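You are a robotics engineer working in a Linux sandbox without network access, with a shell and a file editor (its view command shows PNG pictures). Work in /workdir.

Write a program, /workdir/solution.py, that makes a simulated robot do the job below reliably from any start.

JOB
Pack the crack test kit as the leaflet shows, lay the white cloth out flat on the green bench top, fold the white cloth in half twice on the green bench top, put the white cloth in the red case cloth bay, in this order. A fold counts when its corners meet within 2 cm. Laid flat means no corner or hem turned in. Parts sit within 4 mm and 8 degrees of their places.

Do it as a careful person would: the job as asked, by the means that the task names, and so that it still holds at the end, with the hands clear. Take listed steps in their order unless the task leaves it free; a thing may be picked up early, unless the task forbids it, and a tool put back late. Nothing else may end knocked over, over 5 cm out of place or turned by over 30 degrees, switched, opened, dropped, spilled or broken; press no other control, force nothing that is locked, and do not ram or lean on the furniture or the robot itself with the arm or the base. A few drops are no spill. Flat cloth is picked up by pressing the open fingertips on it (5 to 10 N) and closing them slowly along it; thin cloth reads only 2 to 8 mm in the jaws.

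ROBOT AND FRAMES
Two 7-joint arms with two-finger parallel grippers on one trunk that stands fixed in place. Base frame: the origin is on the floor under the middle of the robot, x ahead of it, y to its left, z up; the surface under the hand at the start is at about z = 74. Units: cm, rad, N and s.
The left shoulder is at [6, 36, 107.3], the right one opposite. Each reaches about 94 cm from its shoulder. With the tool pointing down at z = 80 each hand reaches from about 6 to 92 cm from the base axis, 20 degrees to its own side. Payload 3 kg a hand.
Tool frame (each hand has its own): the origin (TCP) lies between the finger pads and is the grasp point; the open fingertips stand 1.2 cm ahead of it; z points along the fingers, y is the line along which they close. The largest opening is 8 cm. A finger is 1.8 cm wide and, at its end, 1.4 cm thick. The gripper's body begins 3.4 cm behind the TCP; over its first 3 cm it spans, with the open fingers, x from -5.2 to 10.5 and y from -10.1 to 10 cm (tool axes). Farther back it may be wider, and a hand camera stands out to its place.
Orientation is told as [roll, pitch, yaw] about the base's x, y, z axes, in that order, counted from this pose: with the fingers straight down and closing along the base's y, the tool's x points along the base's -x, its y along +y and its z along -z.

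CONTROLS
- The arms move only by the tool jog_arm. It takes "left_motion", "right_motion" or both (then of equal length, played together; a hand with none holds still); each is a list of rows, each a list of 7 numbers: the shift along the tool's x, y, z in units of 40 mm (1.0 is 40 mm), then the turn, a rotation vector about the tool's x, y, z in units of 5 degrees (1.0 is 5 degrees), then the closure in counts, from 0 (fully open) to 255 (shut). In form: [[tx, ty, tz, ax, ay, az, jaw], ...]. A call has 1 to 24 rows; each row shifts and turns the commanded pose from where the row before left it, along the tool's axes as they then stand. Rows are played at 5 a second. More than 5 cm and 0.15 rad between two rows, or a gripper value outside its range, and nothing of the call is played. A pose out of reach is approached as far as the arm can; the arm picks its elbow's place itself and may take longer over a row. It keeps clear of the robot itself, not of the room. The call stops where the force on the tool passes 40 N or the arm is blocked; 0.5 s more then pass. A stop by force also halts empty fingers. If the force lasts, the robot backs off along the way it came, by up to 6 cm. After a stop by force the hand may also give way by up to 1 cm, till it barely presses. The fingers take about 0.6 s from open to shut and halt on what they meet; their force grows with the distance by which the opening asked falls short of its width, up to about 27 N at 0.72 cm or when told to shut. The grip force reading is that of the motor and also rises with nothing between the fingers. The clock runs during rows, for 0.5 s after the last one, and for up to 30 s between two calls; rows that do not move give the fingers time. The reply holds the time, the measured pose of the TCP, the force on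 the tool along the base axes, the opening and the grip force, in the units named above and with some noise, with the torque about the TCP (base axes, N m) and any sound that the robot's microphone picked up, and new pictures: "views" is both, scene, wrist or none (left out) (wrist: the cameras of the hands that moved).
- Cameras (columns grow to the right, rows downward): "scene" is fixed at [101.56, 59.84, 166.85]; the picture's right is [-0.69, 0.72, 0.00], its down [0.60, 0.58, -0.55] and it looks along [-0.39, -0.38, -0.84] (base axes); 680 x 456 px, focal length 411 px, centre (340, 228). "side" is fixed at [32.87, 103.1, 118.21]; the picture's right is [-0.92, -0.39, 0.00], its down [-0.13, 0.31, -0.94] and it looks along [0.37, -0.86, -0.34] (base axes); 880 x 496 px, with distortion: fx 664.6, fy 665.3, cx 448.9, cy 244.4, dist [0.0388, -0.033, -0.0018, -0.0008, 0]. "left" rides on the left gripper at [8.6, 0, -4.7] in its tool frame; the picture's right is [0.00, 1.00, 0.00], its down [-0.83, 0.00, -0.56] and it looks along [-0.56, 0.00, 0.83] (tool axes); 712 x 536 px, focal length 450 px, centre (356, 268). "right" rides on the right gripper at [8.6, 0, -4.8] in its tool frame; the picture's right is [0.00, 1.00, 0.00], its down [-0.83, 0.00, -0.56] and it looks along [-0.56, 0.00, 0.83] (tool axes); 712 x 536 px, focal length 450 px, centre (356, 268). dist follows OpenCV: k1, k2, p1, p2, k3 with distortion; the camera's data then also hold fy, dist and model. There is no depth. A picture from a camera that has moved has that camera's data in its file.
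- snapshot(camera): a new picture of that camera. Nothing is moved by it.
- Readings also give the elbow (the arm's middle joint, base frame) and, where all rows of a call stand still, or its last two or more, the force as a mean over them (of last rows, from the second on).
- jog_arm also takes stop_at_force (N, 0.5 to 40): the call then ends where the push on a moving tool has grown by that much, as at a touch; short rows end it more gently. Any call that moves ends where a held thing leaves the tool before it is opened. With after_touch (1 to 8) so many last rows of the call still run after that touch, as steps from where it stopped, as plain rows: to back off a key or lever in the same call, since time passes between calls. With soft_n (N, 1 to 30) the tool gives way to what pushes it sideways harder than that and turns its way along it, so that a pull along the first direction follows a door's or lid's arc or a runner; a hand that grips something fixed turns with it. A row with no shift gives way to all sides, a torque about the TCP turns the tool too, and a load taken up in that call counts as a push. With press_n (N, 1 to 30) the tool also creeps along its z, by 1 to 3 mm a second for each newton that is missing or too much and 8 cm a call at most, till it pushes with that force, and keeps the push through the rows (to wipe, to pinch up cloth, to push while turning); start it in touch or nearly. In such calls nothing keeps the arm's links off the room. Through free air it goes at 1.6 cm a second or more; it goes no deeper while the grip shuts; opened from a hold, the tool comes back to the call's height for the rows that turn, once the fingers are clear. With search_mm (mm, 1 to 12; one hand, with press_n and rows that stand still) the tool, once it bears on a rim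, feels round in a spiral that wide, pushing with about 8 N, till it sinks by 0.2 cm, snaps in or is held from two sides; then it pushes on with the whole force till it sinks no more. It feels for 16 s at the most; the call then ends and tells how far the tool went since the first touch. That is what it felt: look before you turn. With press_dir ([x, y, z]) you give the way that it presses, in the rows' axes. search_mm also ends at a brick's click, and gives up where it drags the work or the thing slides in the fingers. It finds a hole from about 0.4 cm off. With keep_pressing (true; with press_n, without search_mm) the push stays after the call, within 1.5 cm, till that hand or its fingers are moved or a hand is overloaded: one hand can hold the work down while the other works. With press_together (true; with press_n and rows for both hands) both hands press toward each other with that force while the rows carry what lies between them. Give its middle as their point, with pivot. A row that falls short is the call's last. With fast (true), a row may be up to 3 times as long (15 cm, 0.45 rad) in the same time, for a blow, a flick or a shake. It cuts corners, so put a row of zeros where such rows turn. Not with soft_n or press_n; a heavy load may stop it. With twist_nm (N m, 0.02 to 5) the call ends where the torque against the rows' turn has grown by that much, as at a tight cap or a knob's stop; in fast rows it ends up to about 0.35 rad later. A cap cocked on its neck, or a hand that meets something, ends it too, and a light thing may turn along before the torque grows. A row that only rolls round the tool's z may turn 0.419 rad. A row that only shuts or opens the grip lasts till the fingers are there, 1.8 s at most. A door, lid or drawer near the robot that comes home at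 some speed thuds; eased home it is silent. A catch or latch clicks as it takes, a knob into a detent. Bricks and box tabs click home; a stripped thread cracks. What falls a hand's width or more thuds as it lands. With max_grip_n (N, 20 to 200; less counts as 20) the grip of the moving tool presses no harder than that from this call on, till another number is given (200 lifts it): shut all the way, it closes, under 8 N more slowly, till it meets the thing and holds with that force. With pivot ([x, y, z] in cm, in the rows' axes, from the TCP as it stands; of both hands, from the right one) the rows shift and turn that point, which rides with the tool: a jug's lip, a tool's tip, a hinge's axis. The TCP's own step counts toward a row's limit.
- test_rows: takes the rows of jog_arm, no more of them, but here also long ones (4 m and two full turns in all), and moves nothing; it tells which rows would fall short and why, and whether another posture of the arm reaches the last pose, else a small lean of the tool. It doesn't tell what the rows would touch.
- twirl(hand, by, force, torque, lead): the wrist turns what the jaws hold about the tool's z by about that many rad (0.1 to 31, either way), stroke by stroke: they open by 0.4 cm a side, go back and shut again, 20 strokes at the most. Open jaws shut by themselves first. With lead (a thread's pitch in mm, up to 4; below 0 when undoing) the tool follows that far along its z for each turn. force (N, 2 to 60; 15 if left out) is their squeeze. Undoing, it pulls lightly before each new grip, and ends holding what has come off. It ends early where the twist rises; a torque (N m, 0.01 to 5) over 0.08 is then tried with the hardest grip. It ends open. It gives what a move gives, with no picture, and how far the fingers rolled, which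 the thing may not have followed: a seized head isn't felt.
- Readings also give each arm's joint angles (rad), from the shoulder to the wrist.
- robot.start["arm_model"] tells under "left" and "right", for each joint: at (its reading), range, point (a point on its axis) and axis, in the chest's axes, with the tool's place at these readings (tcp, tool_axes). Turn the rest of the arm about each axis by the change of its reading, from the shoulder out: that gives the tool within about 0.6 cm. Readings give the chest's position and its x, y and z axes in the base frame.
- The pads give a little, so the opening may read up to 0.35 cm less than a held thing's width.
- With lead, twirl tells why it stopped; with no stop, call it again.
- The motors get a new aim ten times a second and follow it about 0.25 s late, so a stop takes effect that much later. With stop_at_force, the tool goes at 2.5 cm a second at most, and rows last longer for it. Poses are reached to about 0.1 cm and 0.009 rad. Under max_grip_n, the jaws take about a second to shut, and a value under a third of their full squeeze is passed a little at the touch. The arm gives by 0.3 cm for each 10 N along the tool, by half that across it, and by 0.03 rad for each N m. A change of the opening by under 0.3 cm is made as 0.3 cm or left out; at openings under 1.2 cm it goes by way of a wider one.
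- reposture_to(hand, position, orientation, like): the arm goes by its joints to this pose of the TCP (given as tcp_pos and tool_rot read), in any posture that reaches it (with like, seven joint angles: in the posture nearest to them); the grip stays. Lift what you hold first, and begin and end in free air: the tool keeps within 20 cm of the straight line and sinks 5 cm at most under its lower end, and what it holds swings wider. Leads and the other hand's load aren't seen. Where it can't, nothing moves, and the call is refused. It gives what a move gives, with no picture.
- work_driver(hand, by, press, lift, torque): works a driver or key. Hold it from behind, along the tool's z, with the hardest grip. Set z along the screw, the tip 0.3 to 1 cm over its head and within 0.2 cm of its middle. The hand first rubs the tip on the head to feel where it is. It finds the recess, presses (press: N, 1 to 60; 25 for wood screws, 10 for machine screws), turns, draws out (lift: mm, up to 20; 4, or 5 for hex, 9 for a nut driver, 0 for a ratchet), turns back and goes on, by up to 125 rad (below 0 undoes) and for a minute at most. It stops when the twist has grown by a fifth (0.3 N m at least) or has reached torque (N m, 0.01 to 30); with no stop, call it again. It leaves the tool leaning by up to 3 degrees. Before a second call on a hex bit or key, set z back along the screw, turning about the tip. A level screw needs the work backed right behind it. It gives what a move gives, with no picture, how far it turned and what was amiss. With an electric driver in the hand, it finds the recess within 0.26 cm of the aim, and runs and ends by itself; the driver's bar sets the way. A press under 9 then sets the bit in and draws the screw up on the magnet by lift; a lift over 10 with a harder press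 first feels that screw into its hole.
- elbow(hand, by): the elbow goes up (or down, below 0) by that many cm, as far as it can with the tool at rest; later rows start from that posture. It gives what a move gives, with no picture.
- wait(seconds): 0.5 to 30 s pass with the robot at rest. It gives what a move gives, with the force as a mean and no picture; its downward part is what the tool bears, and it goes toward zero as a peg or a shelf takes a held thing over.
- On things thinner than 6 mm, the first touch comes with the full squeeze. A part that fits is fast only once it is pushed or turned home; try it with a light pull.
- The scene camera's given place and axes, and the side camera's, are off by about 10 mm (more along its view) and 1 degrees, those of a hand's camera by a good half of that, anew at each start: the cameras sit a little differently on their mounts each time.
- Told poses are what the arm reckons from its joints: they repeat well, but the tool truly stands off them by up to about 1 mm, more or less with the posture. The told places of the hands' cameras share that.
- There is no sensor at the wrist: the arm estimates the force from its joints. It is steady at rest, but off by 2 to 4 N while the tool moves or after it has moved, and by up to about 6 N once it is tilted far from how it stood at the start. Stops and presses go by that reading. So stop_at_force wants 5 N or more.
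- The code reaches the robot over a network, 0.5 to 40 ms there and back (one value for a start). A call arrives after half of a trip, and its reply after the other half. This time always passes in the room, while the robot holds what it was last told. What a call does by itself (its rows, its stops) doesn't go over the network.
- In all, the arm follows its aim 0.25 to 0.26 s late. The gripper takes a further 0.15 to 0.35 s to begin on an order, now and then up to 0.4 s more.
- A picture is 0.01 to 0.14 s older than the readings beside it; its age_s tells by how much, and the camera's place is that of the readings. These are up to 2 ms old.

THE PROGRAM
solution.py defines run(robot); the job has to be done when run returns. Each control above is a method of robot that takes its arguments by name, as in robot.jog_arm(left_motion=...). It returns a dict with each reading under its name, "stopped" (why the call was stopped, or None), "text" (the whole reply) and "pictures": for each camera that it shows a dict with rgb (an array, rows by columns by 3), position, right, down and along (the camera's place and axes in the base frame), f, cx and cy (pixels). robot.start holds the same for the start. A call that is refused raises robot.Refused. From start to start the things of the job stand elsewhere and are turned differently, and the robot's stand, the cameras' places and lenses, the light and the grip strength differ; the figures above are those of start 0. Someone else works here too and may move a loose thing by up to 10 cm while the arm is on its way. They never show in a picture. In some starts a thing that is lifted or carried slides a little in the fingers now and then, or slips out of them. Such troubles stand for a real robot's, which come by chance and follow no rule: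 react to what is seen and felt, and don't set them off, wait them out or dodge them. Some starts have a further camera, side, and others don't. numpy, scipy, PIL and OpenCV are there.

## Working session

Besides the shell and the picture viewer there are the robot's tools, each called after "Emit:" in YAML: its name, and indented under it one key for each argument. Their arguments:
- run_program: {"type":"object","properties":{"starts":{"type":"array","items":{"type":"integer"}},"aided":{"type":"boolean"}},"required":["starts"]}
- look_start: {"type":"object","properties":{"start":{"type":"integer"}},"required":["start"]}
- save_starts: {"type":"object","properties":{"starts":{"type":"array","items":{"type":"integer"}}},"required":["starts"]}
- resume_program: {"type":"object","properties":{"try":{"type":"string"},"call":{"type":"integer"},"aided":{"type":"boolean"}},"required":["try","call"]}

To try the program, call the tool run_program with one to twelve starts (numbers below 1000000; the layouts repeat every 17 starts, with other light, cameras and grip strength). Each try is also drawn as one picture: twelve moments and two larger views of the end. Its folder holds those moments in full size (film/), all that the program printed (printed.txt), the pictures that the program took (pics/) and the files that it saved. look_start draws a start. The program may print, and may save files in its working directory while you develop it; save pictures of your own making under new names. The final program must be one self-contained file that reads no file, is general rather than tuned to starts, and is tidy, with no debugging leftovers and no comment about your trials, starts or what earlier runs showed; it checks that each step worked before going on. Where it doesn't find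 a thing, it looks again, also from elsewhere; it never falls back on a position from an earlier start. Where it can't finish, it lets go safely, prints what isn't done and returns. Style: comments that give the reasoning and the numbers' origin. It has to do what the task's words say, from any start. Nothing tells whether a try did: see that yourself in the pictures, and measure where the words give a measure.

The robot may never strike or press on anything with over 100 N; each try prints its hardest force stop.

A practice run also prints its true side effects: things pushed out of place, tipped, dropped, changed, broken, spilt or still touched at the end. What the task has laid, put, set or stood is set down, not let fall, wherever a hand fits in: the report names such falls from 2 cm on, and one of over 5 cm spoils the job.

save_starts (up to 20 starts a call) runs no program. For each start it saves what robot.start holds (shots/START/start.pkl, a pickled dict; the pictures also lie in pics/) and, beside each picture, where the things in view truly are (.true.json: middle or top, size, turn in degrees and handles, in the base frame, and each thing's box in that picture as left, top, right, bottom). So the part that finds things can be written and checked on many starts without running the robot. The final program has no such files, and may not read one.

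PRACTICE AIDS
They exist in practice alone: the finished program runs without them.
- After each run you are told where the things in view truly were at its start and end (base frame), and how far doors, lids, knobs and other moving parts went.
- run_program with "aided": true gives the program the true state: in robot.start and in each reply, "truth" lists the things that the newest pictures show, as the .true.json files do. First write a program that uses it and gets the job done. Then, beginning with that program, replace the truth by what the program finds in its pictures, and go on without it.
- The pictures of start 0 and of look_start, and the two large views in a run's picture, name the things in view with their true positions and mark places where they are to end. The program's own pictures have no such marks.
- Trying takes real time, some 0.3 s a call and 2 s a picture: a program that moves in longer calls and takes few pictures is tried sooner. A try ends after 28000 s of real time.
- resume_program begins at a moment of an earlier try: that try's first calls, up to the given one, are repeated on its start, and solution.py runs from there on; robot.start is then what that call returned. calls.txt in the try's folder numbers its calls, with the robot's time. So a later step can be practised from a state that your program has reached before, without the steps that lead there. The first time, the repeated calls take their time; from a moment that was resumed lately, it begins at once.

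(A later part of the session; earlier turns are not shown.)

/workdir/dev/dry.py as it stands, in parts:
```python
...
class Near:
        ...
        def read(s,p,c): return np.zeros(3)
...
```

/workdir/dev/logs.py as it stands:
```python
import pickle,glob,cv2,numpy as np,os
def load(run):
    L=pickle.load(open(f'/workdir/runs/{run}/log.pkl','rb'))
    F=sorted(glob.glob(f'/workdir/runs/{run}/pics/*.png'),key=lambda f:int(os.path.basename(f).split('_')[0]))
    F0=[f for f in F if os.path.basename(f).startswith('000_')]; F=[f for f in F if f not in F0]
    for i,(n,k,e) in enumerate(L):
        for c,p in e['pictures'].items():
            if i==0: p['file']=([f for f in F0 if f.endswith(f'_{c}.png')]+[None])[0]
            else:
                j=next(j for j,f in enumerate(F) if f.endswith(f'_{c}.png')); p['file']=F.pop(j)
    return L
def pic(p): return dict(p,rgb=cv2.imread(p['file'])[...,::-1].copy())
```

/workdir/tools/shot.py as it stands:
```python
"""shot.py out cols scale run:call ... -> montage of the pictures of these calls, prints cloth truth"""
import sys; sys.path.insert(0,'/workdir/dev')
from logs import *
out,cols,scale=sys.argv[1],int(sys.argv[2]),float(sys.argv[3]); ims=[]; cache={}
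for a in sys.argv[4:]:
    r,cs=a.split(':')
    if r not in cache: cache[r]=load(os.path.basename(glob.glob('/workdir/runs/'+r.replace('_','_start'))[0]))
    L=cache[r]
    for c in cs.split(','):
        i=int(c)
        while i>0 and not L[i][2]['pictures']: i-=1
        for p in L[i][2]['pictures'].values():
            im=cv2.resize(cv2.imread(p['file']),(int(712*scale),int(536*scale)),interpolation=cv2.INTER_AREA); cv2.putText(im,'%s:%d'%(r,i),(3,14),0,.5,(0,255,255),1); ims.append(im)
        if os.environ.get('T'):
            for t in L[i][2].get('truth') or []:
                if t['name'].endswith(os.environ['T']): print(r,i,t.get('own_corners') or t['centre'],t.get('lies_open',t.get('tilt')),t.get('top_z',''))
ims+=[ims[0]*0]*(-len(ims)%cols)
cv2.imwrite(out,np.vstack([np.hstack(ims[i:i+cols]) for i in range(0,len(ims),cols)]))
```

```bash
cd /workdir && for s in 223 226 217; do echo == $s; grep -vE "Case.fitted|is_there|find_in_fingers|search_part|calibrate" runs/072_start$s/notes.txt | cut -c1-190 | awk -v s=$s '{ if (s==223) {if (NR>22) print} else print}' | tail -62; done
```

```text
== 223
[220 447s] Sheet.misfit  -> (0.56 0.43 1.64)
[220 447s] is_flat  -> False
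[220 447s] plan_lift  -> ([0.0, 0.0] 0.00 {left:P[74.6, 1.6, 75.5] y-0.73 t0.00 r0.00 g5.0 right:P[76.0, -30.7, 75.5] y1.62 t0.00 r0.00 g5.0})
[229 467s] pinch  -> ()
[229 467s] laying_place  -> (34.00 -18.91)
[231 475s] STOP stopped in row 6 (right hand): the force on the tool changed by as much as was asked; the commanded pose now lies on the row's line, as far along as the tool got
[235 486s] CLOTH rejected 47.6 [[36.7, 1.5, 74.1], [37.4, -35.6, 74.1], [68.0, -34.3, 74.1], [68.7, -0.3, 74.1]] 0.88 76.50
[244 505s] Sheet.misfit  -> (1.42 0.66 0.47)
[244 505s] is_flat  -> False
[262 545s] Sheet.misfit  -> (3.50 -0.33 2.23)
[262 545s] is_flat  -> False
[279 579s] Sheet.misfit  -> (2.79 -0.05 0.65)
[279 579s] is_flat  -> False
[279 579s] plan_lift  -> ([-4.0, -4.0] 0.00 {left:P[76.8, 4.8, 75.5] y-0.76 t0.00 r0.00 g5.0 right:P[75.8, -23.6, 75.5] y0.85 t0.00 r0.00 g5.0})
[286 594s] slide (right P[54.6, -17.4, 75.5] y-1.20 t0.00 r0.00 g7.0 ([-4.0, -4.0] 0.00)) -> None
[286 594s] slide_whole ([-4.0, -4.0] 0.00) -> None
[290 600s] Sheet.misfit  -> (2.50 0.32 0.71)
[290 600s] is_flat  -> False
[290 600s] plan_lift  -> ([0.0, 0.0] 0.00 {left:P[72.4, 1.2, 75.5] y-0.72 t0.00 r0.00 g5.0 right:P[73.6, -26.9, 75.5] y0.89 t0.00 r0.00 g5.0})
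[299 618s] pinch  -> ()
[299 618s] laying_place  -> (34.00 -18.91)
[301 627s] STOP stopped in row 5 (right hand): the force on the tool changed by as much as was asked; the commanded pose now lies on the row's line, as far along as the tool got
[305 637s] CLOTH rejected 49.0 [[36.7, -1.6, 74.1], [38.1, -38.5, 74.1], [70.1, -34.2, 74.1], [69.8, -1.1, 74.3]] 0.91 76.10
[313 656s] Sheet.misfit  -> (1.37 -0.04 1.35)
[313 656s] is_flat  -> False
[321 673s] Traceback (most recent call last):
  File "solution.py", line 2186, in run
    try: go(LOG)
         ~~^^^^^
  File "solution.py", line 2252, in run
    LOG.cap = 670; choose(robot); real_run(robot); mark(' t%d' % LOG.t)
                                  ~~~~~~~~^^^^^^^
  File "solution.py", line 2126, in run
    stow_cloth(w)
    ~~~~~~~~~~^^^
  File "solution.py", line 2089, in stow_cloth
    square = fold_twice(w, rounds_left > 0)
  File "solution.py", line 2072, in fold_twice
    flat = lay_flat(w)
  File "solution.py", line 2227, in h
    try: r = g(*a, **k)
             ~^^^^^^^^^
  File "solution.py", line 1857, in lay_flat
    smooth(w, sheet)
    ~~~~~~^^^^^^^^^^
  File "solution.py", line 2227, in h
    try: r = g(*a, **k)
             ~^^^^^^^^^
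  File "solution.py", line 1817, in smooth
    withdraw(w, HANDS)
    ~~~~~~~~^^^^^^^^^^
  File "solution.py", line 1554, in withdraw
    w.arms.play({hand: [w.arms.aim[hand].at_height(max(w.arms.aim[hand].p[2], HOVER_Z))] for hand in hands})
    ~~~~~~~~~~~^^^^^^^^^^^^^^^^^^^^^^^^^^^^^^^^^^^^^^^^^^^^^^^^^^^^^^^^^^^^^^^^^^^^^^^^^^^^^^^^^^^^^^^^^^^^^
  File "solution.py", line 137, in play
    self.reply = self.robot.jog_arm(**{hand + "_motion": self._rows(hand, chunk) for hand in paths}, **options)
                 ~~~~~~~~~~~~~~~~~~^^^^^^^^^^^^^^^^^^^^^^^^^^^^^^^^^^^^^^^^^^^^^^^^^^^^^^^^^^^^^^^^^^^^^^^^^^^^
  File "solution.py", line 2151, in f
    if s.t > s.cap: raise RuntimeError('cap')
                    ^^^^^^^^^^^^^^^^^^^^^^^^^
RuntimeError: cap

== 226
[279 533s] Sheet.stripe  -> -0.80
[279 533s] Sheet.stripe  -> -0.20
[279 533s] CLOTH before 36.2 [[39.3, -13.0, 74.2], [74.5, -12.5, 74.3], [75.3, -12.3, 74.1], [39.1, -12.5, 74.1]] 0.49 76.20
[279 533s] aims [56.31  1.22 75.5 ] [ 56.57 -11.22  75.5 ]
[292 563s] pinch  -> ()
[292 563s] pinch_middle_line  -> True
[293 563s] CLOTH pinched 26.9 [[43.2, -12.2, 74.2], [68.2, -13.5, 74.4], [69.9, -13.1, 74.1], [43.0, -11.7, 74.1]] 0.36 81.00
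[293 563s] widths 0.34 0.42
[295 568s] CLOTH hanging 2.9 [[29.8, -10.2, 80.8], [32.1, -11.3, 81.5], [31.0, -10.9, 79.8], [30.0, -9.3, 80.3]] 0.08 98.40
[302 588s] CLOTH square 3.1 [[48.3, -10.1, 74.3], [50.2, -11.3, 74.1], [48.2, -10.8, 74.2], [47.9, -9.2, 74.2]] 0.26 77.90
[302 588s] Sheet.misfit  -> (-0.08 1.10 1.09)
[309 602s] slide (right P[57.6, -1.5, 75.8] y0.00 t0.00 r0.00 g8.0 ([-10.15, -1.54] 1.57)) -> None
[318 620s] STOP stopped in row 3 (left hand): the force on the tool passed its limit at 40 N (the readings are from after the stop); the commanded pose is now the measured one
[319 622s] CLOTH rejected 2.9 [[56.0, -11.4, 74.3], [57.3, -10.0, 74.1], [56.8, -11.9, 74.2], [55.1, -11.9, 74.3]] 0.25 78.40
[322 630s] pinch  -> (left)
[331 649s] CLOTH rejected 2.5 [[56.0, -11.5, 74.6], [57.2, -10.8, 74.1], [56.7, -12.7, 74.2], [55.1, -12.2, 74.3]] 0.26 79.10
[334 658s] pinch  -> (left)
[342 669s] STOP stopped in row 3 (left hand): the force on the tool passed its limit at 40 N (the readings are from after the stop); the commanded pose is now the measured one
[343 670s] CLOTH rejected 2.6 [[56.2, -10.9, 74.6], [57.3, -10.8, 74.1], [56.7, -12.7, 74.2], [55.1, -12.2, 74.3]] 0.26 78.30
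[343 670s] Traceback (most recent call last):
  File "solution.py", line 2186, in run
    try: go(LOG)
         ~~^^^^^
  File "solution.py", line 2252, in run
    LOG.cap = 670; choose(robot); real_run(robot); mark(' t%d' % LOG.t)
                                  ~~~~~~~~^^^^^^^
  File "solution.py", line 2126, in run
    stow_cloth(w)
    ~~~~~~~~~~^^^
  File "solution.py", line 2092, in stow_cloth
    return put_in_bay(w, square)
  File "solution.py", line 2227, in h
    try: r = g(*a, **k)
             ~^^^^^^^^^
  File "solution.py", line 2052, in put_in_bay
    take_by_crease(w, sheet)
    ~~~~~~~~~~~~~~^^^^^^^^^^
  File "solution.py", line 2227, in h
    try: r = g(*a, **k)
             ~^^^^^^^^^
  File "solution.py", line 2038, in take_by_crease
    if hover(w, sheet, grasp) and not pinch(w, grasp, force, widths=(0.27, thickest)):
                                      ~~~~~^^^^^^^^^^^^^^^^^^^^^^^^^^^^^^^^^^^^^^^^^^
  File "solution.py", line 2172, in g
    r = f(*a, **k); LOG.note(name, short([x for x in a if short(x) != '-']) if args else '', '->', short(r)); return r
  File "solution.py", line 1607, in pinch
    unpinch(w, poses, force=12 if lift_off else 7)
    ~~~~~~~^^^^^^^^^^^^^^^^^^^^^^^^^^^^^^^^^^^^^^^
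  File "solution.py", line 2227, in h
    try: r = g(*a, **k)
             ~^^^^^^^^^
  File "solution.py", line 1569, in unpinch
    arms.play({hand: [pose.moved(UP * 0.2).but(gap=0.0)] for hand, pose in poses.items()}, step=0.7)
    ~~~~~~~~~^^^^^^^^^^^^^^^^^^^^^^^^^^^^^^^^^^^^^^^^^^^^^^^^^^^^^^^^^^^^^^^^^^^^^^^^^^^^^^^^^^^^^^^
  File "solution.py", line 137, in play
    self.reply = self.robot.jog_arm(**{hand + "_motion": self._rows(hand, chunk) for hand in paths}, **options)
                 ~~~~~~~~~~~~~~~~~~^^^^^^^^^^^^^^^^^^^^^^^^^^^^^^^^^^^^^^^^^^^^^^^^^^^^^^^^^^^^^^^^^^^^^^^^^^^^
  File "solution.py", line 2151, in f
    if s.t > s.cap: raise RuntimeError('cap')
                    ^^^^^^^^^^^^^^^^^^^^^^^^^
RuntimeError: cap

== 217
[312 555s] slide_whole ([-6.0, 24.0] 0.00) -> None
[314 558s] Sheet.misfit  -> (14.81 2.03 9.59)
[314 558s] is_flat  -> False
[314 558s] plan_lift  -> ([0.0, 0.0] 0.00 {left:P[52.7, -25.8, 75.5] y-1.45 t0.00 r0.00 g3.0 right:P[41.1, -43.0, 75.5] y0.85 t0.00 r0.00 g3.0})
[320 571s] pinch  -> (left right)
[324 584s] Sheet.misfit  -> (14.81 2.11 9.68)
[324 584s] is_flat  -> False
[324 584s] plan_lift  -> ([0.0, 0.0] 0.00 {left:P[50.8, -26.0, 75.5] y-1.46 t0.00 r0.00 g5.0 right:P[39.6, -41.8, 75.5] y0.84 t0.00 r0.00 g5.0})
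[331 598s] STOP stopped in row 5 (right hand): the force on the tool passed its limit at 40 N (the readings are from after the stop); the commanded pose is now the measured one
[332 599s] pinch  -> (left right)
[335 607s] Sheet.misfit  -> (14.37 2.02 10.45)
[335 607s] is_flat  -> False
[335 607s] plan_lift  -> ([0.0, 0.0] 0.00 {left:P[52.1, -23.3, 75.5] y-2.32 t0.00 r0.00 g5.0 right:P[42.5, -40.6, 75.5] y0.02 t0.00 r0.00 g5.0})
[343 627s] STOP stopped in row 4 (right hand): the force on the tool passed its limit at 40 N (the readings are from after the stop); the commanded pose is now the measured one
[344 628s] CLOTH rejected 38.1 [[43.7, -19.2, 74.9], [43.2, -45.5, 74.2], [57.0, -26.9, 74.2], [40.9, -7.5, 75.0]] 0.50 77.70
[347 636s] pinch  -> (left right)
[350 645s] Sheet.misfit  -> (12.95 3.12 10.78)
[350 645s] is_flat  -> False
[350 645s] plan_lift  -> ([0.0, 0.0] 0.00 {left:P[51.2, -25.9, 75.5] y-1.39 t0.00 r0.00 g5.0 right:P[40.5, -43.5, 75.5] y0.97 t0.00 r0.00 g5.0})
[357 659s] STOP stopped in row 5 (right hand): the force on the tool passed its limit at 40 N (the readings are from after the stop); the commanded pose is now the measured one
[358 659s] STOP stopped in row 1 (right hand): the force on the tool passed its limit at 40 N (the readings are from after the stop); the commanded pose is now the measured one
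[358 659s] pinch  -> (left right)
[361 668s] Sheet.misfit  -> (12.67 2.77 11.10)
[361 668s] is_flat  -> False
[361 668s] plan_lift  -> ([0.0, 0.0] 0.00 {left:P[52.4, -22.9, 75.5] y-2.37 t0.00 r0.00 g5.0 right:P[43.1, -41.8, 75.5] y0.15 t0.00 r0.00 g5.0})
[362 672s] Traceback (most recent call last):
  File "solution.py", line 2186, in run
    try: go(LOG)
         ~~^^^^^
  File "solution.py", line 2252, in run
    LOG.cap = 670; choose(robot); real_run(robot); mark(' t%d' % LOG.t)
                                  ~~~~~~~~^^^^^^^
  File "solution.py", line 2126, in run
    stow_cloth(w)
    ~~~~~~~~~~^^^
  File "solution.py", line 2089, in stow_cloth
    square = fold_twice(w, rounds_left > 0)
  File "solution.py", line 2072, in fold_twice
    flat = lay_flat(w)
  File "solution.py", line 2227, in h
    try: r = g(*a, **k)
             ~^^^^^^^^^
  File "solution.py", line 1873, in lay_flat
    if hover(w, sheet, pinches):
       ~~~~~^^^^^^^^^^^^^^^^^^^
  File "solution.py", line 1533, in hover
    if hand in poses and w.travel(hand, poses[hand].at_height(HOVER_Z)):
                         ~~~~~~~~^^^^^^^^^^^^^^^^^^^^^^^^^^^^^^^^^^^^^^
  File "solution.py", line 860, in travel
    return self.arms.move(hand, *route(hand, self.arms.aim[hand], goal, self.obstacles(without), load, margin), turn=0.145)
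           ~~~~~~~~~~~~~~^^^^^^^^^^^^^^^^^^^^^^^^^^^^^^^^^^^^^^^^^^^^^^^^^^^^^^^^^^^^^^^^^^^^^^^^^^^^^^^^^^^^^^^^^^^^^^^^^^
  File "solution.py", line 171, in move
    return self.play({hand: list(poses)}, **options)
           ~~~~~~~~~^^^^^^^^^^^^^^^^^^^^^^^^^^^^^^^^
  File "solution.py", line 137, in play
    self.reply = self.robot.jog_arm(**{hand + "_motion": self._rows(hand, chunk) for hand in paths}, **options)
                 ~~~~~~~~~~~~~~~~~~^^^^^^^^^^^^^^^^^^^^^^^^^^^^^^^^^^^^^^^^^^^^^^^^^^^^^^^^^^^^^^^^^^^^^^^^^^^^
  File "solution.py", line 2151, in f
    if s.t > s.cap: raise RuntimeError('cap')
                    ^^^^^^^^^^^^^^^^^^^^^^^^^
RuntimeError: cap
```

```bash
cd /workdir && cat /tmp/k8.py | tail -14; cat > /tmp/k11.py <<'E'
import re,glob,numpy as np,ast,sys
np.set_printoptions(precision=2,suppress=True,sign=' ',floatmode='fixed',linewidth=200)
for run in sys.argv[1:]:
  for d in sorted(glob.glob('/workdir/runs/%s_start*'%run)):
    L=open(d+'/notes.txt').read().split('\n'); S={}; out=''; st=[]
    for l in L:
        m=re.match(r'\[(\d+) \d+s\] CLOTH ([a-z ]+?) [\d./]+ (\[\[.*\]\])',l)
        if 'Sheet.stripe' in l: st.append(float(l.split('->')[1]))
        if 'aims' in l: aims=np.array([[float(v) for v in a.split()] for a in re.findall(r'\[([^\]]*)\]',l)[1:]])[:,:2]
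        if m:
            S[m[2]]=np.array(ast.literal_eval(m[3]))
            if m[2]=='strip':
                A,B,C,D=S['before'][:,:2]; e=aims[0]-aims[1]; ang=lambda v:np.arctan2(v[1],v[0])
                hem=ang(A+D-B-C)-np.pi/2; side=ang(C+D-A-B); line=ang(e)-np.pi/2; s=S['strip']
                out+='F1 hem %5.3f side %5.3f line %5.3f st%s y %5.2f |'%(hem,side,line,np.array(st[-2:]),(s[3,1]+s[2,1]-s[0,1]-s[1,1])/2)
            if m[2]=='square':
                b=S['before'][:,:2]; p=S['pinched'][:,:2]; e=aims[0]-aims[1]; line=ang(e)-np.pi/2; u=np.array([np.cos(line),np.sin(line)]); v=np.array([-u[1],u[0]])
                f=lambda q:((q[1]+q[2]-q[0]-q[3])/2)
                t=lambda q:((aims[1]-(q[0]+q[3])/2)@u-((q[1]+q[2])/2-aims[1])@u)
                s=S['square'][:,:2]
                out+=' F2 side %5.3f line %5.3f st%s  r0 %5.2f rp %5.2f r %5.2f  t0 %5.2f tp %5.2f t %5.2f x%.0f y%.0f'%(ang(f(b)),line,np.array(st[-2:]),f(b)@v,f(p)@v,f(s)[1],t(b),t(p),f(s)[0],*aims[1]); break
    print(d[-3:],out)
E
python3 /tmp/k11.py 070 071 072; grep -nE "Sheet.misfit|CLOTH" runs/072_start223/notes.txt | cut -c1-170 | head -12
```

```text
        m=re.match(r'\[(\d+) \d+s\] CLOTH ([a-z ]+?) [\d./]+ (\[\[.*\]\])',l)
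        if m:
            S[m[2]]=np.array(ast.literal_eval(m[3]))
            if m[2]=='strip': break
        if 'widths' in l: W=l.split('widths')[1]
        if 'aims' in l: aims=np.array([[float(v) for v in a.split()] for a in re.findall(r'\[([^\]]*)\]',l)[1:]])
    if 'strip' not in S or aims is None: continue
    A,B,C,D=S['before'][:,:2]; u=(C+D-A-B); u/=np.linalg.norm(u); v=np.array([-u[1],u[0]])
    off=[(aims[0][:2]-(A+D)/2)@u,(aims[1][:2]-(B+C)/2)@u]; ins=[-(aims[0][:2]-(A+D)/2)@v,(aims[1][:2]-(B+C)/2)@v]
    p=S.get('pinched'); h=S.get('hanging')
    pl=np.array([abs((p[3,:2]-aims[0][:2])@u)-abs((p[0,:2]-aims[0][:2])@u), abs((p[2,:2]-aims[1][:2])@u)-abs((p[1,:2]-aims[1][:2])@u)]) if p is not None else 0
    hl=np.array([h[0,2]-h[3,2],h[1,2]-h[2,2]]) if h is not None else 0
    a,b,c,dd=S['strip'][:,:2]
    print(run,d[-3:],'aim',np.array(off),'ins',np.array(ins),'U-T pinched',pl,'hang',hl,'strip',np.array([a[0]-dd[0],b[0]-c[0]]),'y',np.array([dd[1]-a[1],c[1]-b[1]]),W,'x%.0f'%aims[:,0].mean())
191 F1 hem 0.081 side 0.086 line 0.063 st[ 0.25  0.15] y -0.55 | F2 side -0.027 line -0.055 st[-0.25  0.35]  r0  1.06 rp  1.58 r  1.30  t0 -0.89 tp  0.65 t  0.95 x56 y-16
192 F1 hem 0.036 side 0.048 line 0.021 st[ 0.25  0.35] y -0.15 | F2 side -0.033 line -0.078 st[-0.30  0.35]  r0  1.68 rp  0.96 r  0.30  t0 -0.84 tp -0.68 t -0.30 x56 y-11
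193 F1 hem -0.022 side -0.012 line -0.029 st[ 0.35  0.40] y  0.00 | F2 side -0.073 line -0.094 st[-0.10  0.55]  r0  0.76 rp  0.42 r  0.65  t0 -0.84 tp  0.44 t  0.70 x61 y-11
194 
195 F1 hem 0.036 side 0.047 line 0.029 st[ 0.40  0.25] y -0.30 | F2 side -0.033 line -0.058 st[-0.20  0.25]  r0  0.92 rp  1.32 r  1.35  t0 -0.97 tp  0.48 t  0.65 x66 y-11
196 F1 hem -0.018 side -0.007 line -0.032 st[ 0.50  0.25] y  0.35 | F2 side -0.046 line -0.084 st[-0.05  0.55]  r0  1.44 rp -0.65 r -0.60  t0 -0.50 tp  0.47 t  0.30 x61 y-11
197 F1 hem 0.088 side 0.101 line 0.073 st[ 0.55  0.50] y  0.35 | F2 side -0.036 line -0.048 st[-0.05  0.55]  r0  0.44 rp  0.54 r -0.35  t0 -0.45 tp -0.29 t  0.15 x55 y-21
198 F1 hem 0.036 side 0.039 line 0.024 st[ 0.60  0.25] y  0.00 | F2 side -0.032 line -0.044 st[-0.05  0.55]  r0  0.44 rp  1.19 r  1.35  t0 -1.29 tp -2.40 t -2.15 x61 y-30
199 
200 F1 hem 0.055 side 0.054 line 0.034 st[ 0.50  0.35] y  0.15 | F2 side -0.043 line -0.087 st[ 0.15  0.60]  r0  1.64 rp  0.46 r -0.20  t0 -0.52 tp -0.31 t -0.05 x55 y-25
201 F1 hem 0.096 side 0.108 line 0.082 st[ 0.30  0.35] y  0.45 | F2 side -0.040 line -0.064 st[-0.05  0.65]  r0  0.89 rp  0.90 r  0.95  t0 -0.75 tp -0.05 t -0.05 x55 y-11
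202 F1 hem 0.048 side 0.061 line 0.031 st[ 0.25  0.20] y  0.55 | F2 side -0.041 line -0.051 st[-0.20  0.60]  r0  0.36 rp  0.62 r -0.80  t0 -0.09 tp -1.58 t -0.30 x56 y-6
203 F1 hem 0.082 side 0.088 line 0.072 st[ 0.45  0.20] y  0.30 | F2 side -0.040 line -0.041 st[-0.15  0.60]  r0  0.01 rp  0.09 r -0.20  t0  0.45 tp  0.01 t  0.25 x61 y-16
204 F1 hem 0.029 side 0.041 line 0.020 st[ 0.15  0.35] y -0.10 | F2 side -0.042 line -0.044 st[-0.35  0.50]  r0  0.09 rp  0.08 r  0.05  t0 -0.19 tp -0.03 t  0.15 x61 y-11
205 F1 hem 0.037 side 0.047 line 0.019 st[ 0.25  0.25] y  0.40 | F2 side -0.032 line -0.039 st[-0.15  0.55]  r0  0.26 rp  0.41 r -0.35  t0  0.47 tp -0.16 t  1.05 x57 y-21
206 F1 hem 0.036 side 0.039 line 0.023 st[ 0.25  0.30] y  0.10 | F2 side -0.041 line -0.047 st[-0.10  0.60]  r0  0.21 rp  0.98 r  0.80  t0 -0.02 tp  0.00 t  0.20 x56 y-16
207 F1 hem 0.020 side 0.047 line -0.025 st[ 0.50  0.35] y  0.85 | F2 side -0.035 line -0.047 st[-0.00  0.40]  r0  0.45 rp -0.10 r -0.60  t0  0.28 tp  0.47 t  0.75 x56 y-26
208 F1 hem 0.121 side 0.126 line 0.122 st[ 0.35  0.70] y -0.10 | F2 side -0.058 line -0.090 st[ 0.20  0.60]  r0  1.20 rp  1.38 r  1.00  t0  0.03 tp  0.55 t  0.70 x57 y-15
209 F1 hem 0.040 side 0.043 line 0.031 st[ 0.15  0.20] y -0.05 | F2 side -0.047 line -0.047 st[-0.30  0.55]  r0 -0.01 rp  2.01 r  2.70  t0 -0.04 tp -1.01 t -1.75 x56 y-11
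210 F1 hem 0.083 side 0.086 line 0.061 st[ 0.30  0.10] y  0.10 | F2 side -0.044 line -0.068 st[-0.10  0.35]  r0  0.90 rp  0.69 r  0.85  t0 -0.48 tp  0.03 t  0.15 x61 y-11
211 F1 hem 0.038 side 0.043 line 0.013 st[ 0.45  0.20] y -0.05 | F2 side -0.092 line -0.111 st[ 0.05  0.55]  r0  0.71 rp  0.99 r  0.65  t0  0.21 tp  0.76 t  0.90 x56 y-21
212 F1 hem 0.044 side 0.052 line 0.032 st[ 0.20  0.20] y  0.05 | F2 side -0.055 line -0.059 st[-0.30  0.50]  r0  0.14 rp  1.40 r  1.65  t0  0.17 tp  0.11 t  0.05 x66 y-11
213 F1 hem 0.032 side 0.039 line 0.016 st[ 0.20  0.25] y  0.00 |
214 F1 hem -0.023 side -0.003 line -0.043 st[ 0.30  0.30] y  0.10 | F2 side -0.039 line -0.039 st[-0.25  0.55]  r0  0.02 rp  0.19 r  0.00  t0  0.74 tp  1.71 t  1.90 x56 y-21
215 F1 hem 0.037 side 0.035 line 0.019 st[ 0.40  0.05] y  0.05 | F2 side 0.030 line 0.007 st[ 0.25  0.15]  r0  0.84 rp  1.30 r  1.00  t0 -0.60 tp -0.16 t  0.10 x62 y-31
216 F1 hem -0.012 side -0.001 line -0.019 st[ 0.25  0.35] y  0.45 | F2 side -0.003 line -0.022 st[-0.55  0.50]  r0  0.68 rp  0.01 r -0.10  t0 -0.70 tp  0.87 t  1.50 x61 y-12
217 F1 hem 0.087 side 0.097 line 0.075 st[ 0.55  0.15] y -0.10 |
218 F1 hem 0.088 side 0.102 line 0.060 st[ 0.30  0.10] y  0.60 | F2 side -0.024 line -0.029 st[-0.15  0.60]  r0  0.19 rp  0.83 r -0.35  t0  0.16 tp -0.92 t  0.40 x55 y-11
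219 F1 hem 0.062 side 0.075 line 0.043 st[ 0.30  0.45] y  0.10 | F2 side -0.043 line -0.040 st[-0.25  0.55]  r0 -0.10 rp  2.07 r  1.60  t0  0.20 tp -0.30 t -0.20 x56 y-6
220 F1 hem 0.037 side 0.050 line 0.022 st[ 0.25  0.25] y  0.30 | F2 side -0.038 line -0.038 st[-0.10  0.60]  r0  0.01 rp  1.51 r  1.15  t0  0.26 tp -0.31 t  0.15 x62 y-16
221 F1 hem 0.035 side 0.050 line 0.012 st[ 0.45  0.05] y  0.15 |
222 F1 hem 0.036 side 0.045 line 0.014 st[ 0.40  0.30] y  0.10 | F2 side -0.057 line -0.107 st[ 0.35  0.25]  r0  1.75 rp  2.25 r  1.15  t0 -0.63 tp -0.12 t  0.10 x56 y-21
223 
224 F1 hem 0.035 side 0.039 line 0.018 st[ 0.30  0.20] y  0.10 | F2 side -0.040 line -0.050 st[-0.05  0.65]  r0  0.38 rp  0.98 r  0.70  t0  0.09 tp -0.19 t  0.15 x56 y-26
225 F1 hem 0.033 side 0.041 line 0.027 st[-0.00  0.30] y -0.10 |F1 hem 1.548 side 1.532 line -0.034 st[ 0.15  0.45] y 36.85 |
226 F1 hem 0.036 side 0.038 line 0.027 st[ 0.15  0.20] y  0.15 | F2 side 0.010 line 0.021 st[-0.80 -0.20]  r0 -0.40 rp -1.89 r -1.40  t0 -0.90 tp  1.05 t  1.10 x57 y-11
76:[136 224s] Sheet.misfit  -> (16.52 3.64 4.23)
81:[145 245s] Sheet.misfit  -> (16.71 3.09 4.12)
87:[160 283s] CLOTH rejected 49.9 [[34.7, -0.7, 74.1], [36.2, -37.7, 74.1], [69.3, -36.6, 74.1], [69.4, -0.8, 74.1]] 0.93 75.70
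88:[168 300s] Sheet.misfit  -> (0.33 0.45 1.16)
90:[186 339s] Sheet.misfit  -> (2.28 0.03 0.86)
92:[203 374s] Sheet.misfit  -> (2.31 0.15 0.80)
96:[212 396s] CLOTH rejected 50.5 [[41.6, 3.7, 74.1], [42.8, -33.1, 74.1], [79.0, -30.3, 74.6], [75.2, 4.0, 74.1]] 0.95 77.10
98:[220 447s] Sheet.misfit  -> (0.56 0.43 1.64)
104:[235 486s] CLOTH rejected 47.6 [[36.7, 1.5, 74.1], [37.4, -35.6, 74.1], [68.0, -34.3, 74.1], [68.7, -0.3, 74.1]] 0.88 76.50
105:[244 505s] Sheet.misfit  -> (1.42 0.66 0.47)
107:[262 545s] Sheet.misfit  -> (3.50 -0.33 2.23)
109:[279 579s] Sheet.misfit  -> (2.79 -0.05 0.65)
```

```bash
cd /workdir && python3 tools/shot.py view/a.png 3 0.75 072_223:168,186,203,220,244,262,279,313; grep -h "misfit" -A1 runs/07[012]_start*/notes.txt | grep -B1 "is_flat  -> True" | grep misfit | awk '{print $7}' | tr -d ')' | sort -n | tr '\n' ' '; grep -E "misfit|is_flat" runs/071_start207/notes.txt | cut -c1-80
```

```text
0.41 0.42 0.44 0.48 0.48 0.48 0.48 0.49 0.49 0.50 0.50 0.50 0.50 0.51 0.51 0.51 0.51 0.52 0.53 0.53 0.54 0.54 0.55 0.60 0.60 0.61 0.61 0.61 0.64 0.65 0.66 0.67 0.67 0.69 0.70 0.72 0.72 0.73 0.76 0.76 0.77 0.78 0.79 0.85 0.85 0.88 0.90 0.97 0.99 [153 246s] Sheet.misfit  -> (16.48 3.44 4.31)
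[153 246s] is_flat  -> False
[162 265s] Sheet.misfit  -> (16.54 0.87 4.43)
[162 265s] is_flat  -> False
[185 328s] Sheet.misfit  -> (1.49 0.66 0.69)
[185 328s] is_flat  -> False
[202 363s] Sheet.misfit  -> (2.83 0.15 0.74)
[202 363s] is_flat  -> False
[218 405s] Sheet.misfit  -> (2.97 0.09 0.79)
[218 405s] is_flat  -> False
[241 466s] Sheet.misfit  -> (0.25 0.32 0.88)
[241 466s] is_flat  -> True
[260 516s] Sheet.misfit  -> (0.05 1.00 0.78)
[297 601s] Sheet.misfit  -> (0.12 1.86 1.82)
[323 650s] Sheet.misfit  -> (-0.09 1.32 1.99)
```

View /workdir/view/a.png

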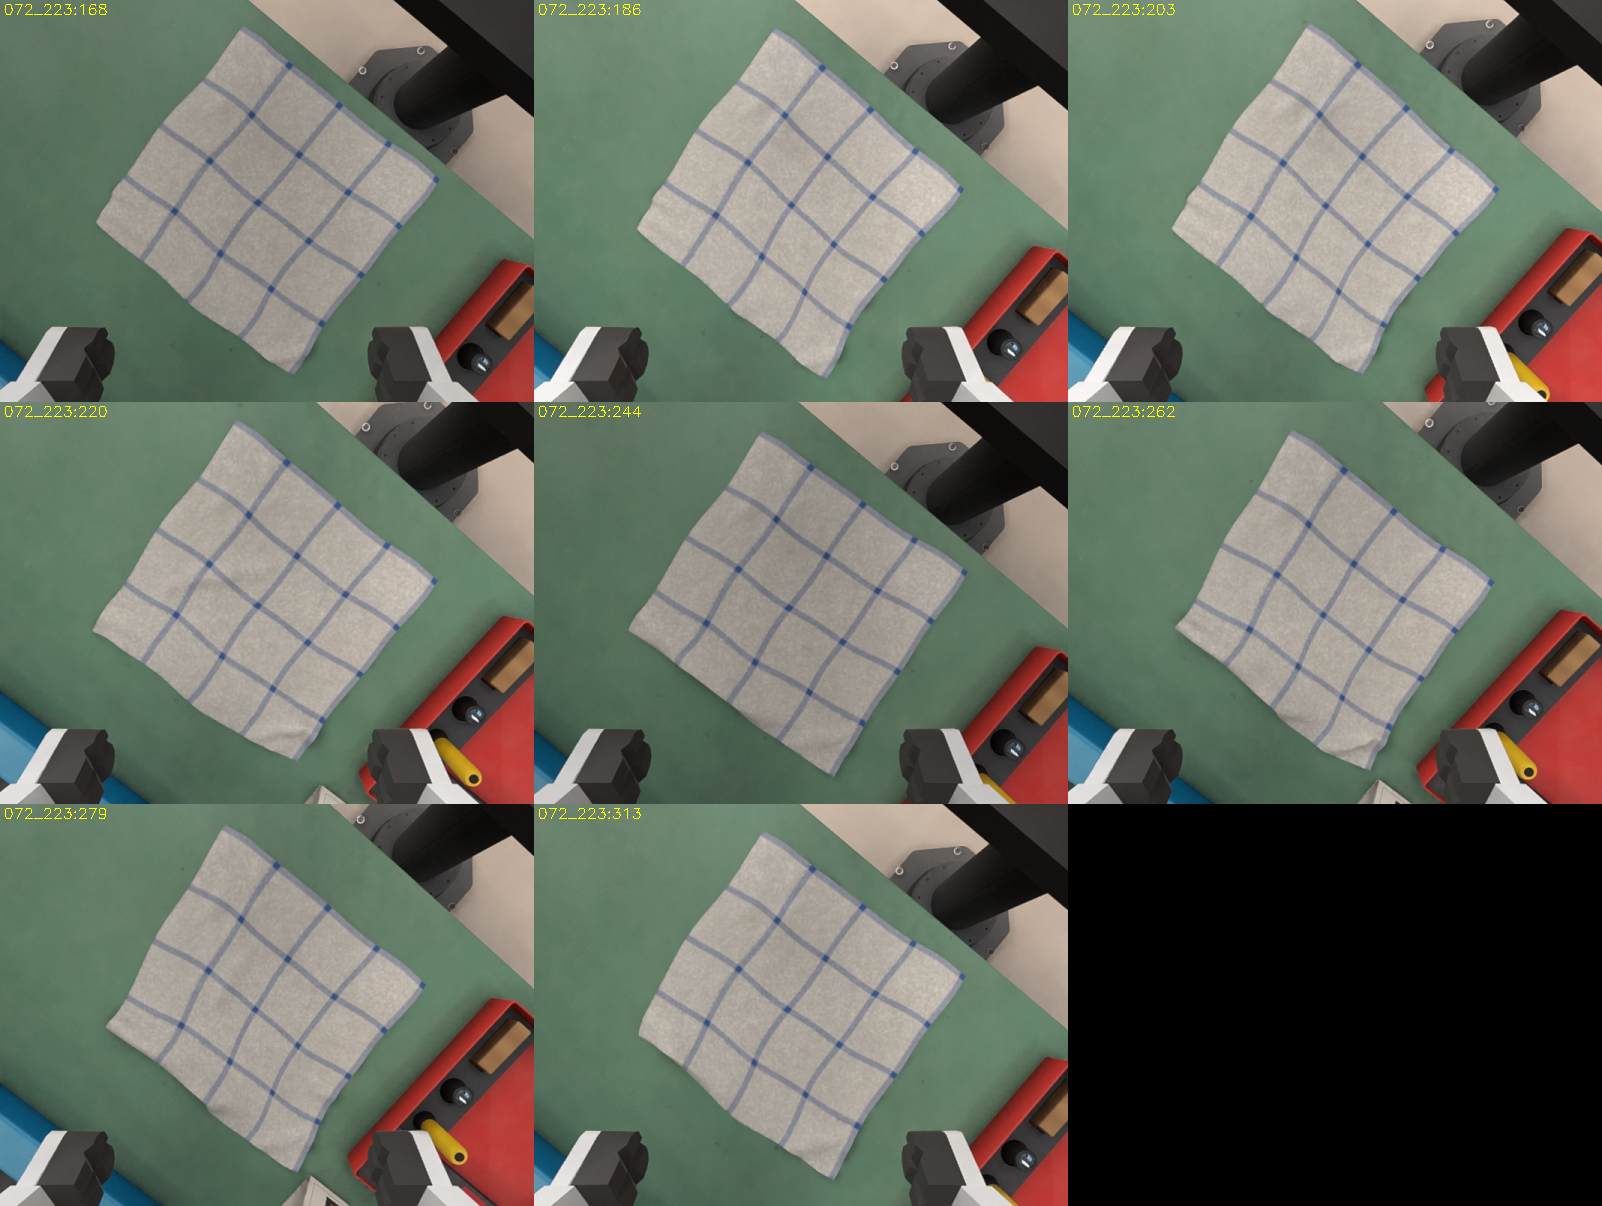

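```bash
cd /workdir && for d in runs/06[4-9]_start* runs/07[012]_start*; do if grep -qE " S(m| S| U)" $d/printed.txt; then echo -n "${d:5} $(grep -oE ' S.*' $d/printed.txt | cut -c1-50) :: "; grep -E "Sheet.misfit" $d/notes.txt | sed 's/.*-> //' | awk '{v=substr($1,2)+0; if (v<8) printf "%s ", $0}' | cut -c1-150; echo; fi; done; ls -d runs/06[4-9]_start* runs/07[012]_start* | wc -l
```

```text
071_start207  Smm S flat 0.99 strip 0.6/1.6 square 2.8 bay 4.1  :: (1.49 0.66 0.69) (2.83 0.15 0.74) (2.97 0.09 0.79) (0.25 0.32 0.88) (0.05 1.00 0.78) (0.12 1.86 1.82) (-0.09 1.32 1.99) 

072_start219  S flat 1.0 strip 0.2/0.4 square 2.0 U0.00 shaken  :: (0.25 0.36 0.76) (0.08 0.70 0.65) (0.35 2.31 1.02) 

072_start223  Smm U0.23/0.00 Smm S RuntimeError: cap :: (0.33 0.45 1.16) (2.28 0.03 0.86) (2.31 0.15 0.80) (0.56 0.43 1.64) (1.42 0.66 0.47) (3.50 -0.33 2.23) (2.79 -0.05 0.65) (2.50 0.32 0.71) (1.37 -0.04 

86
```

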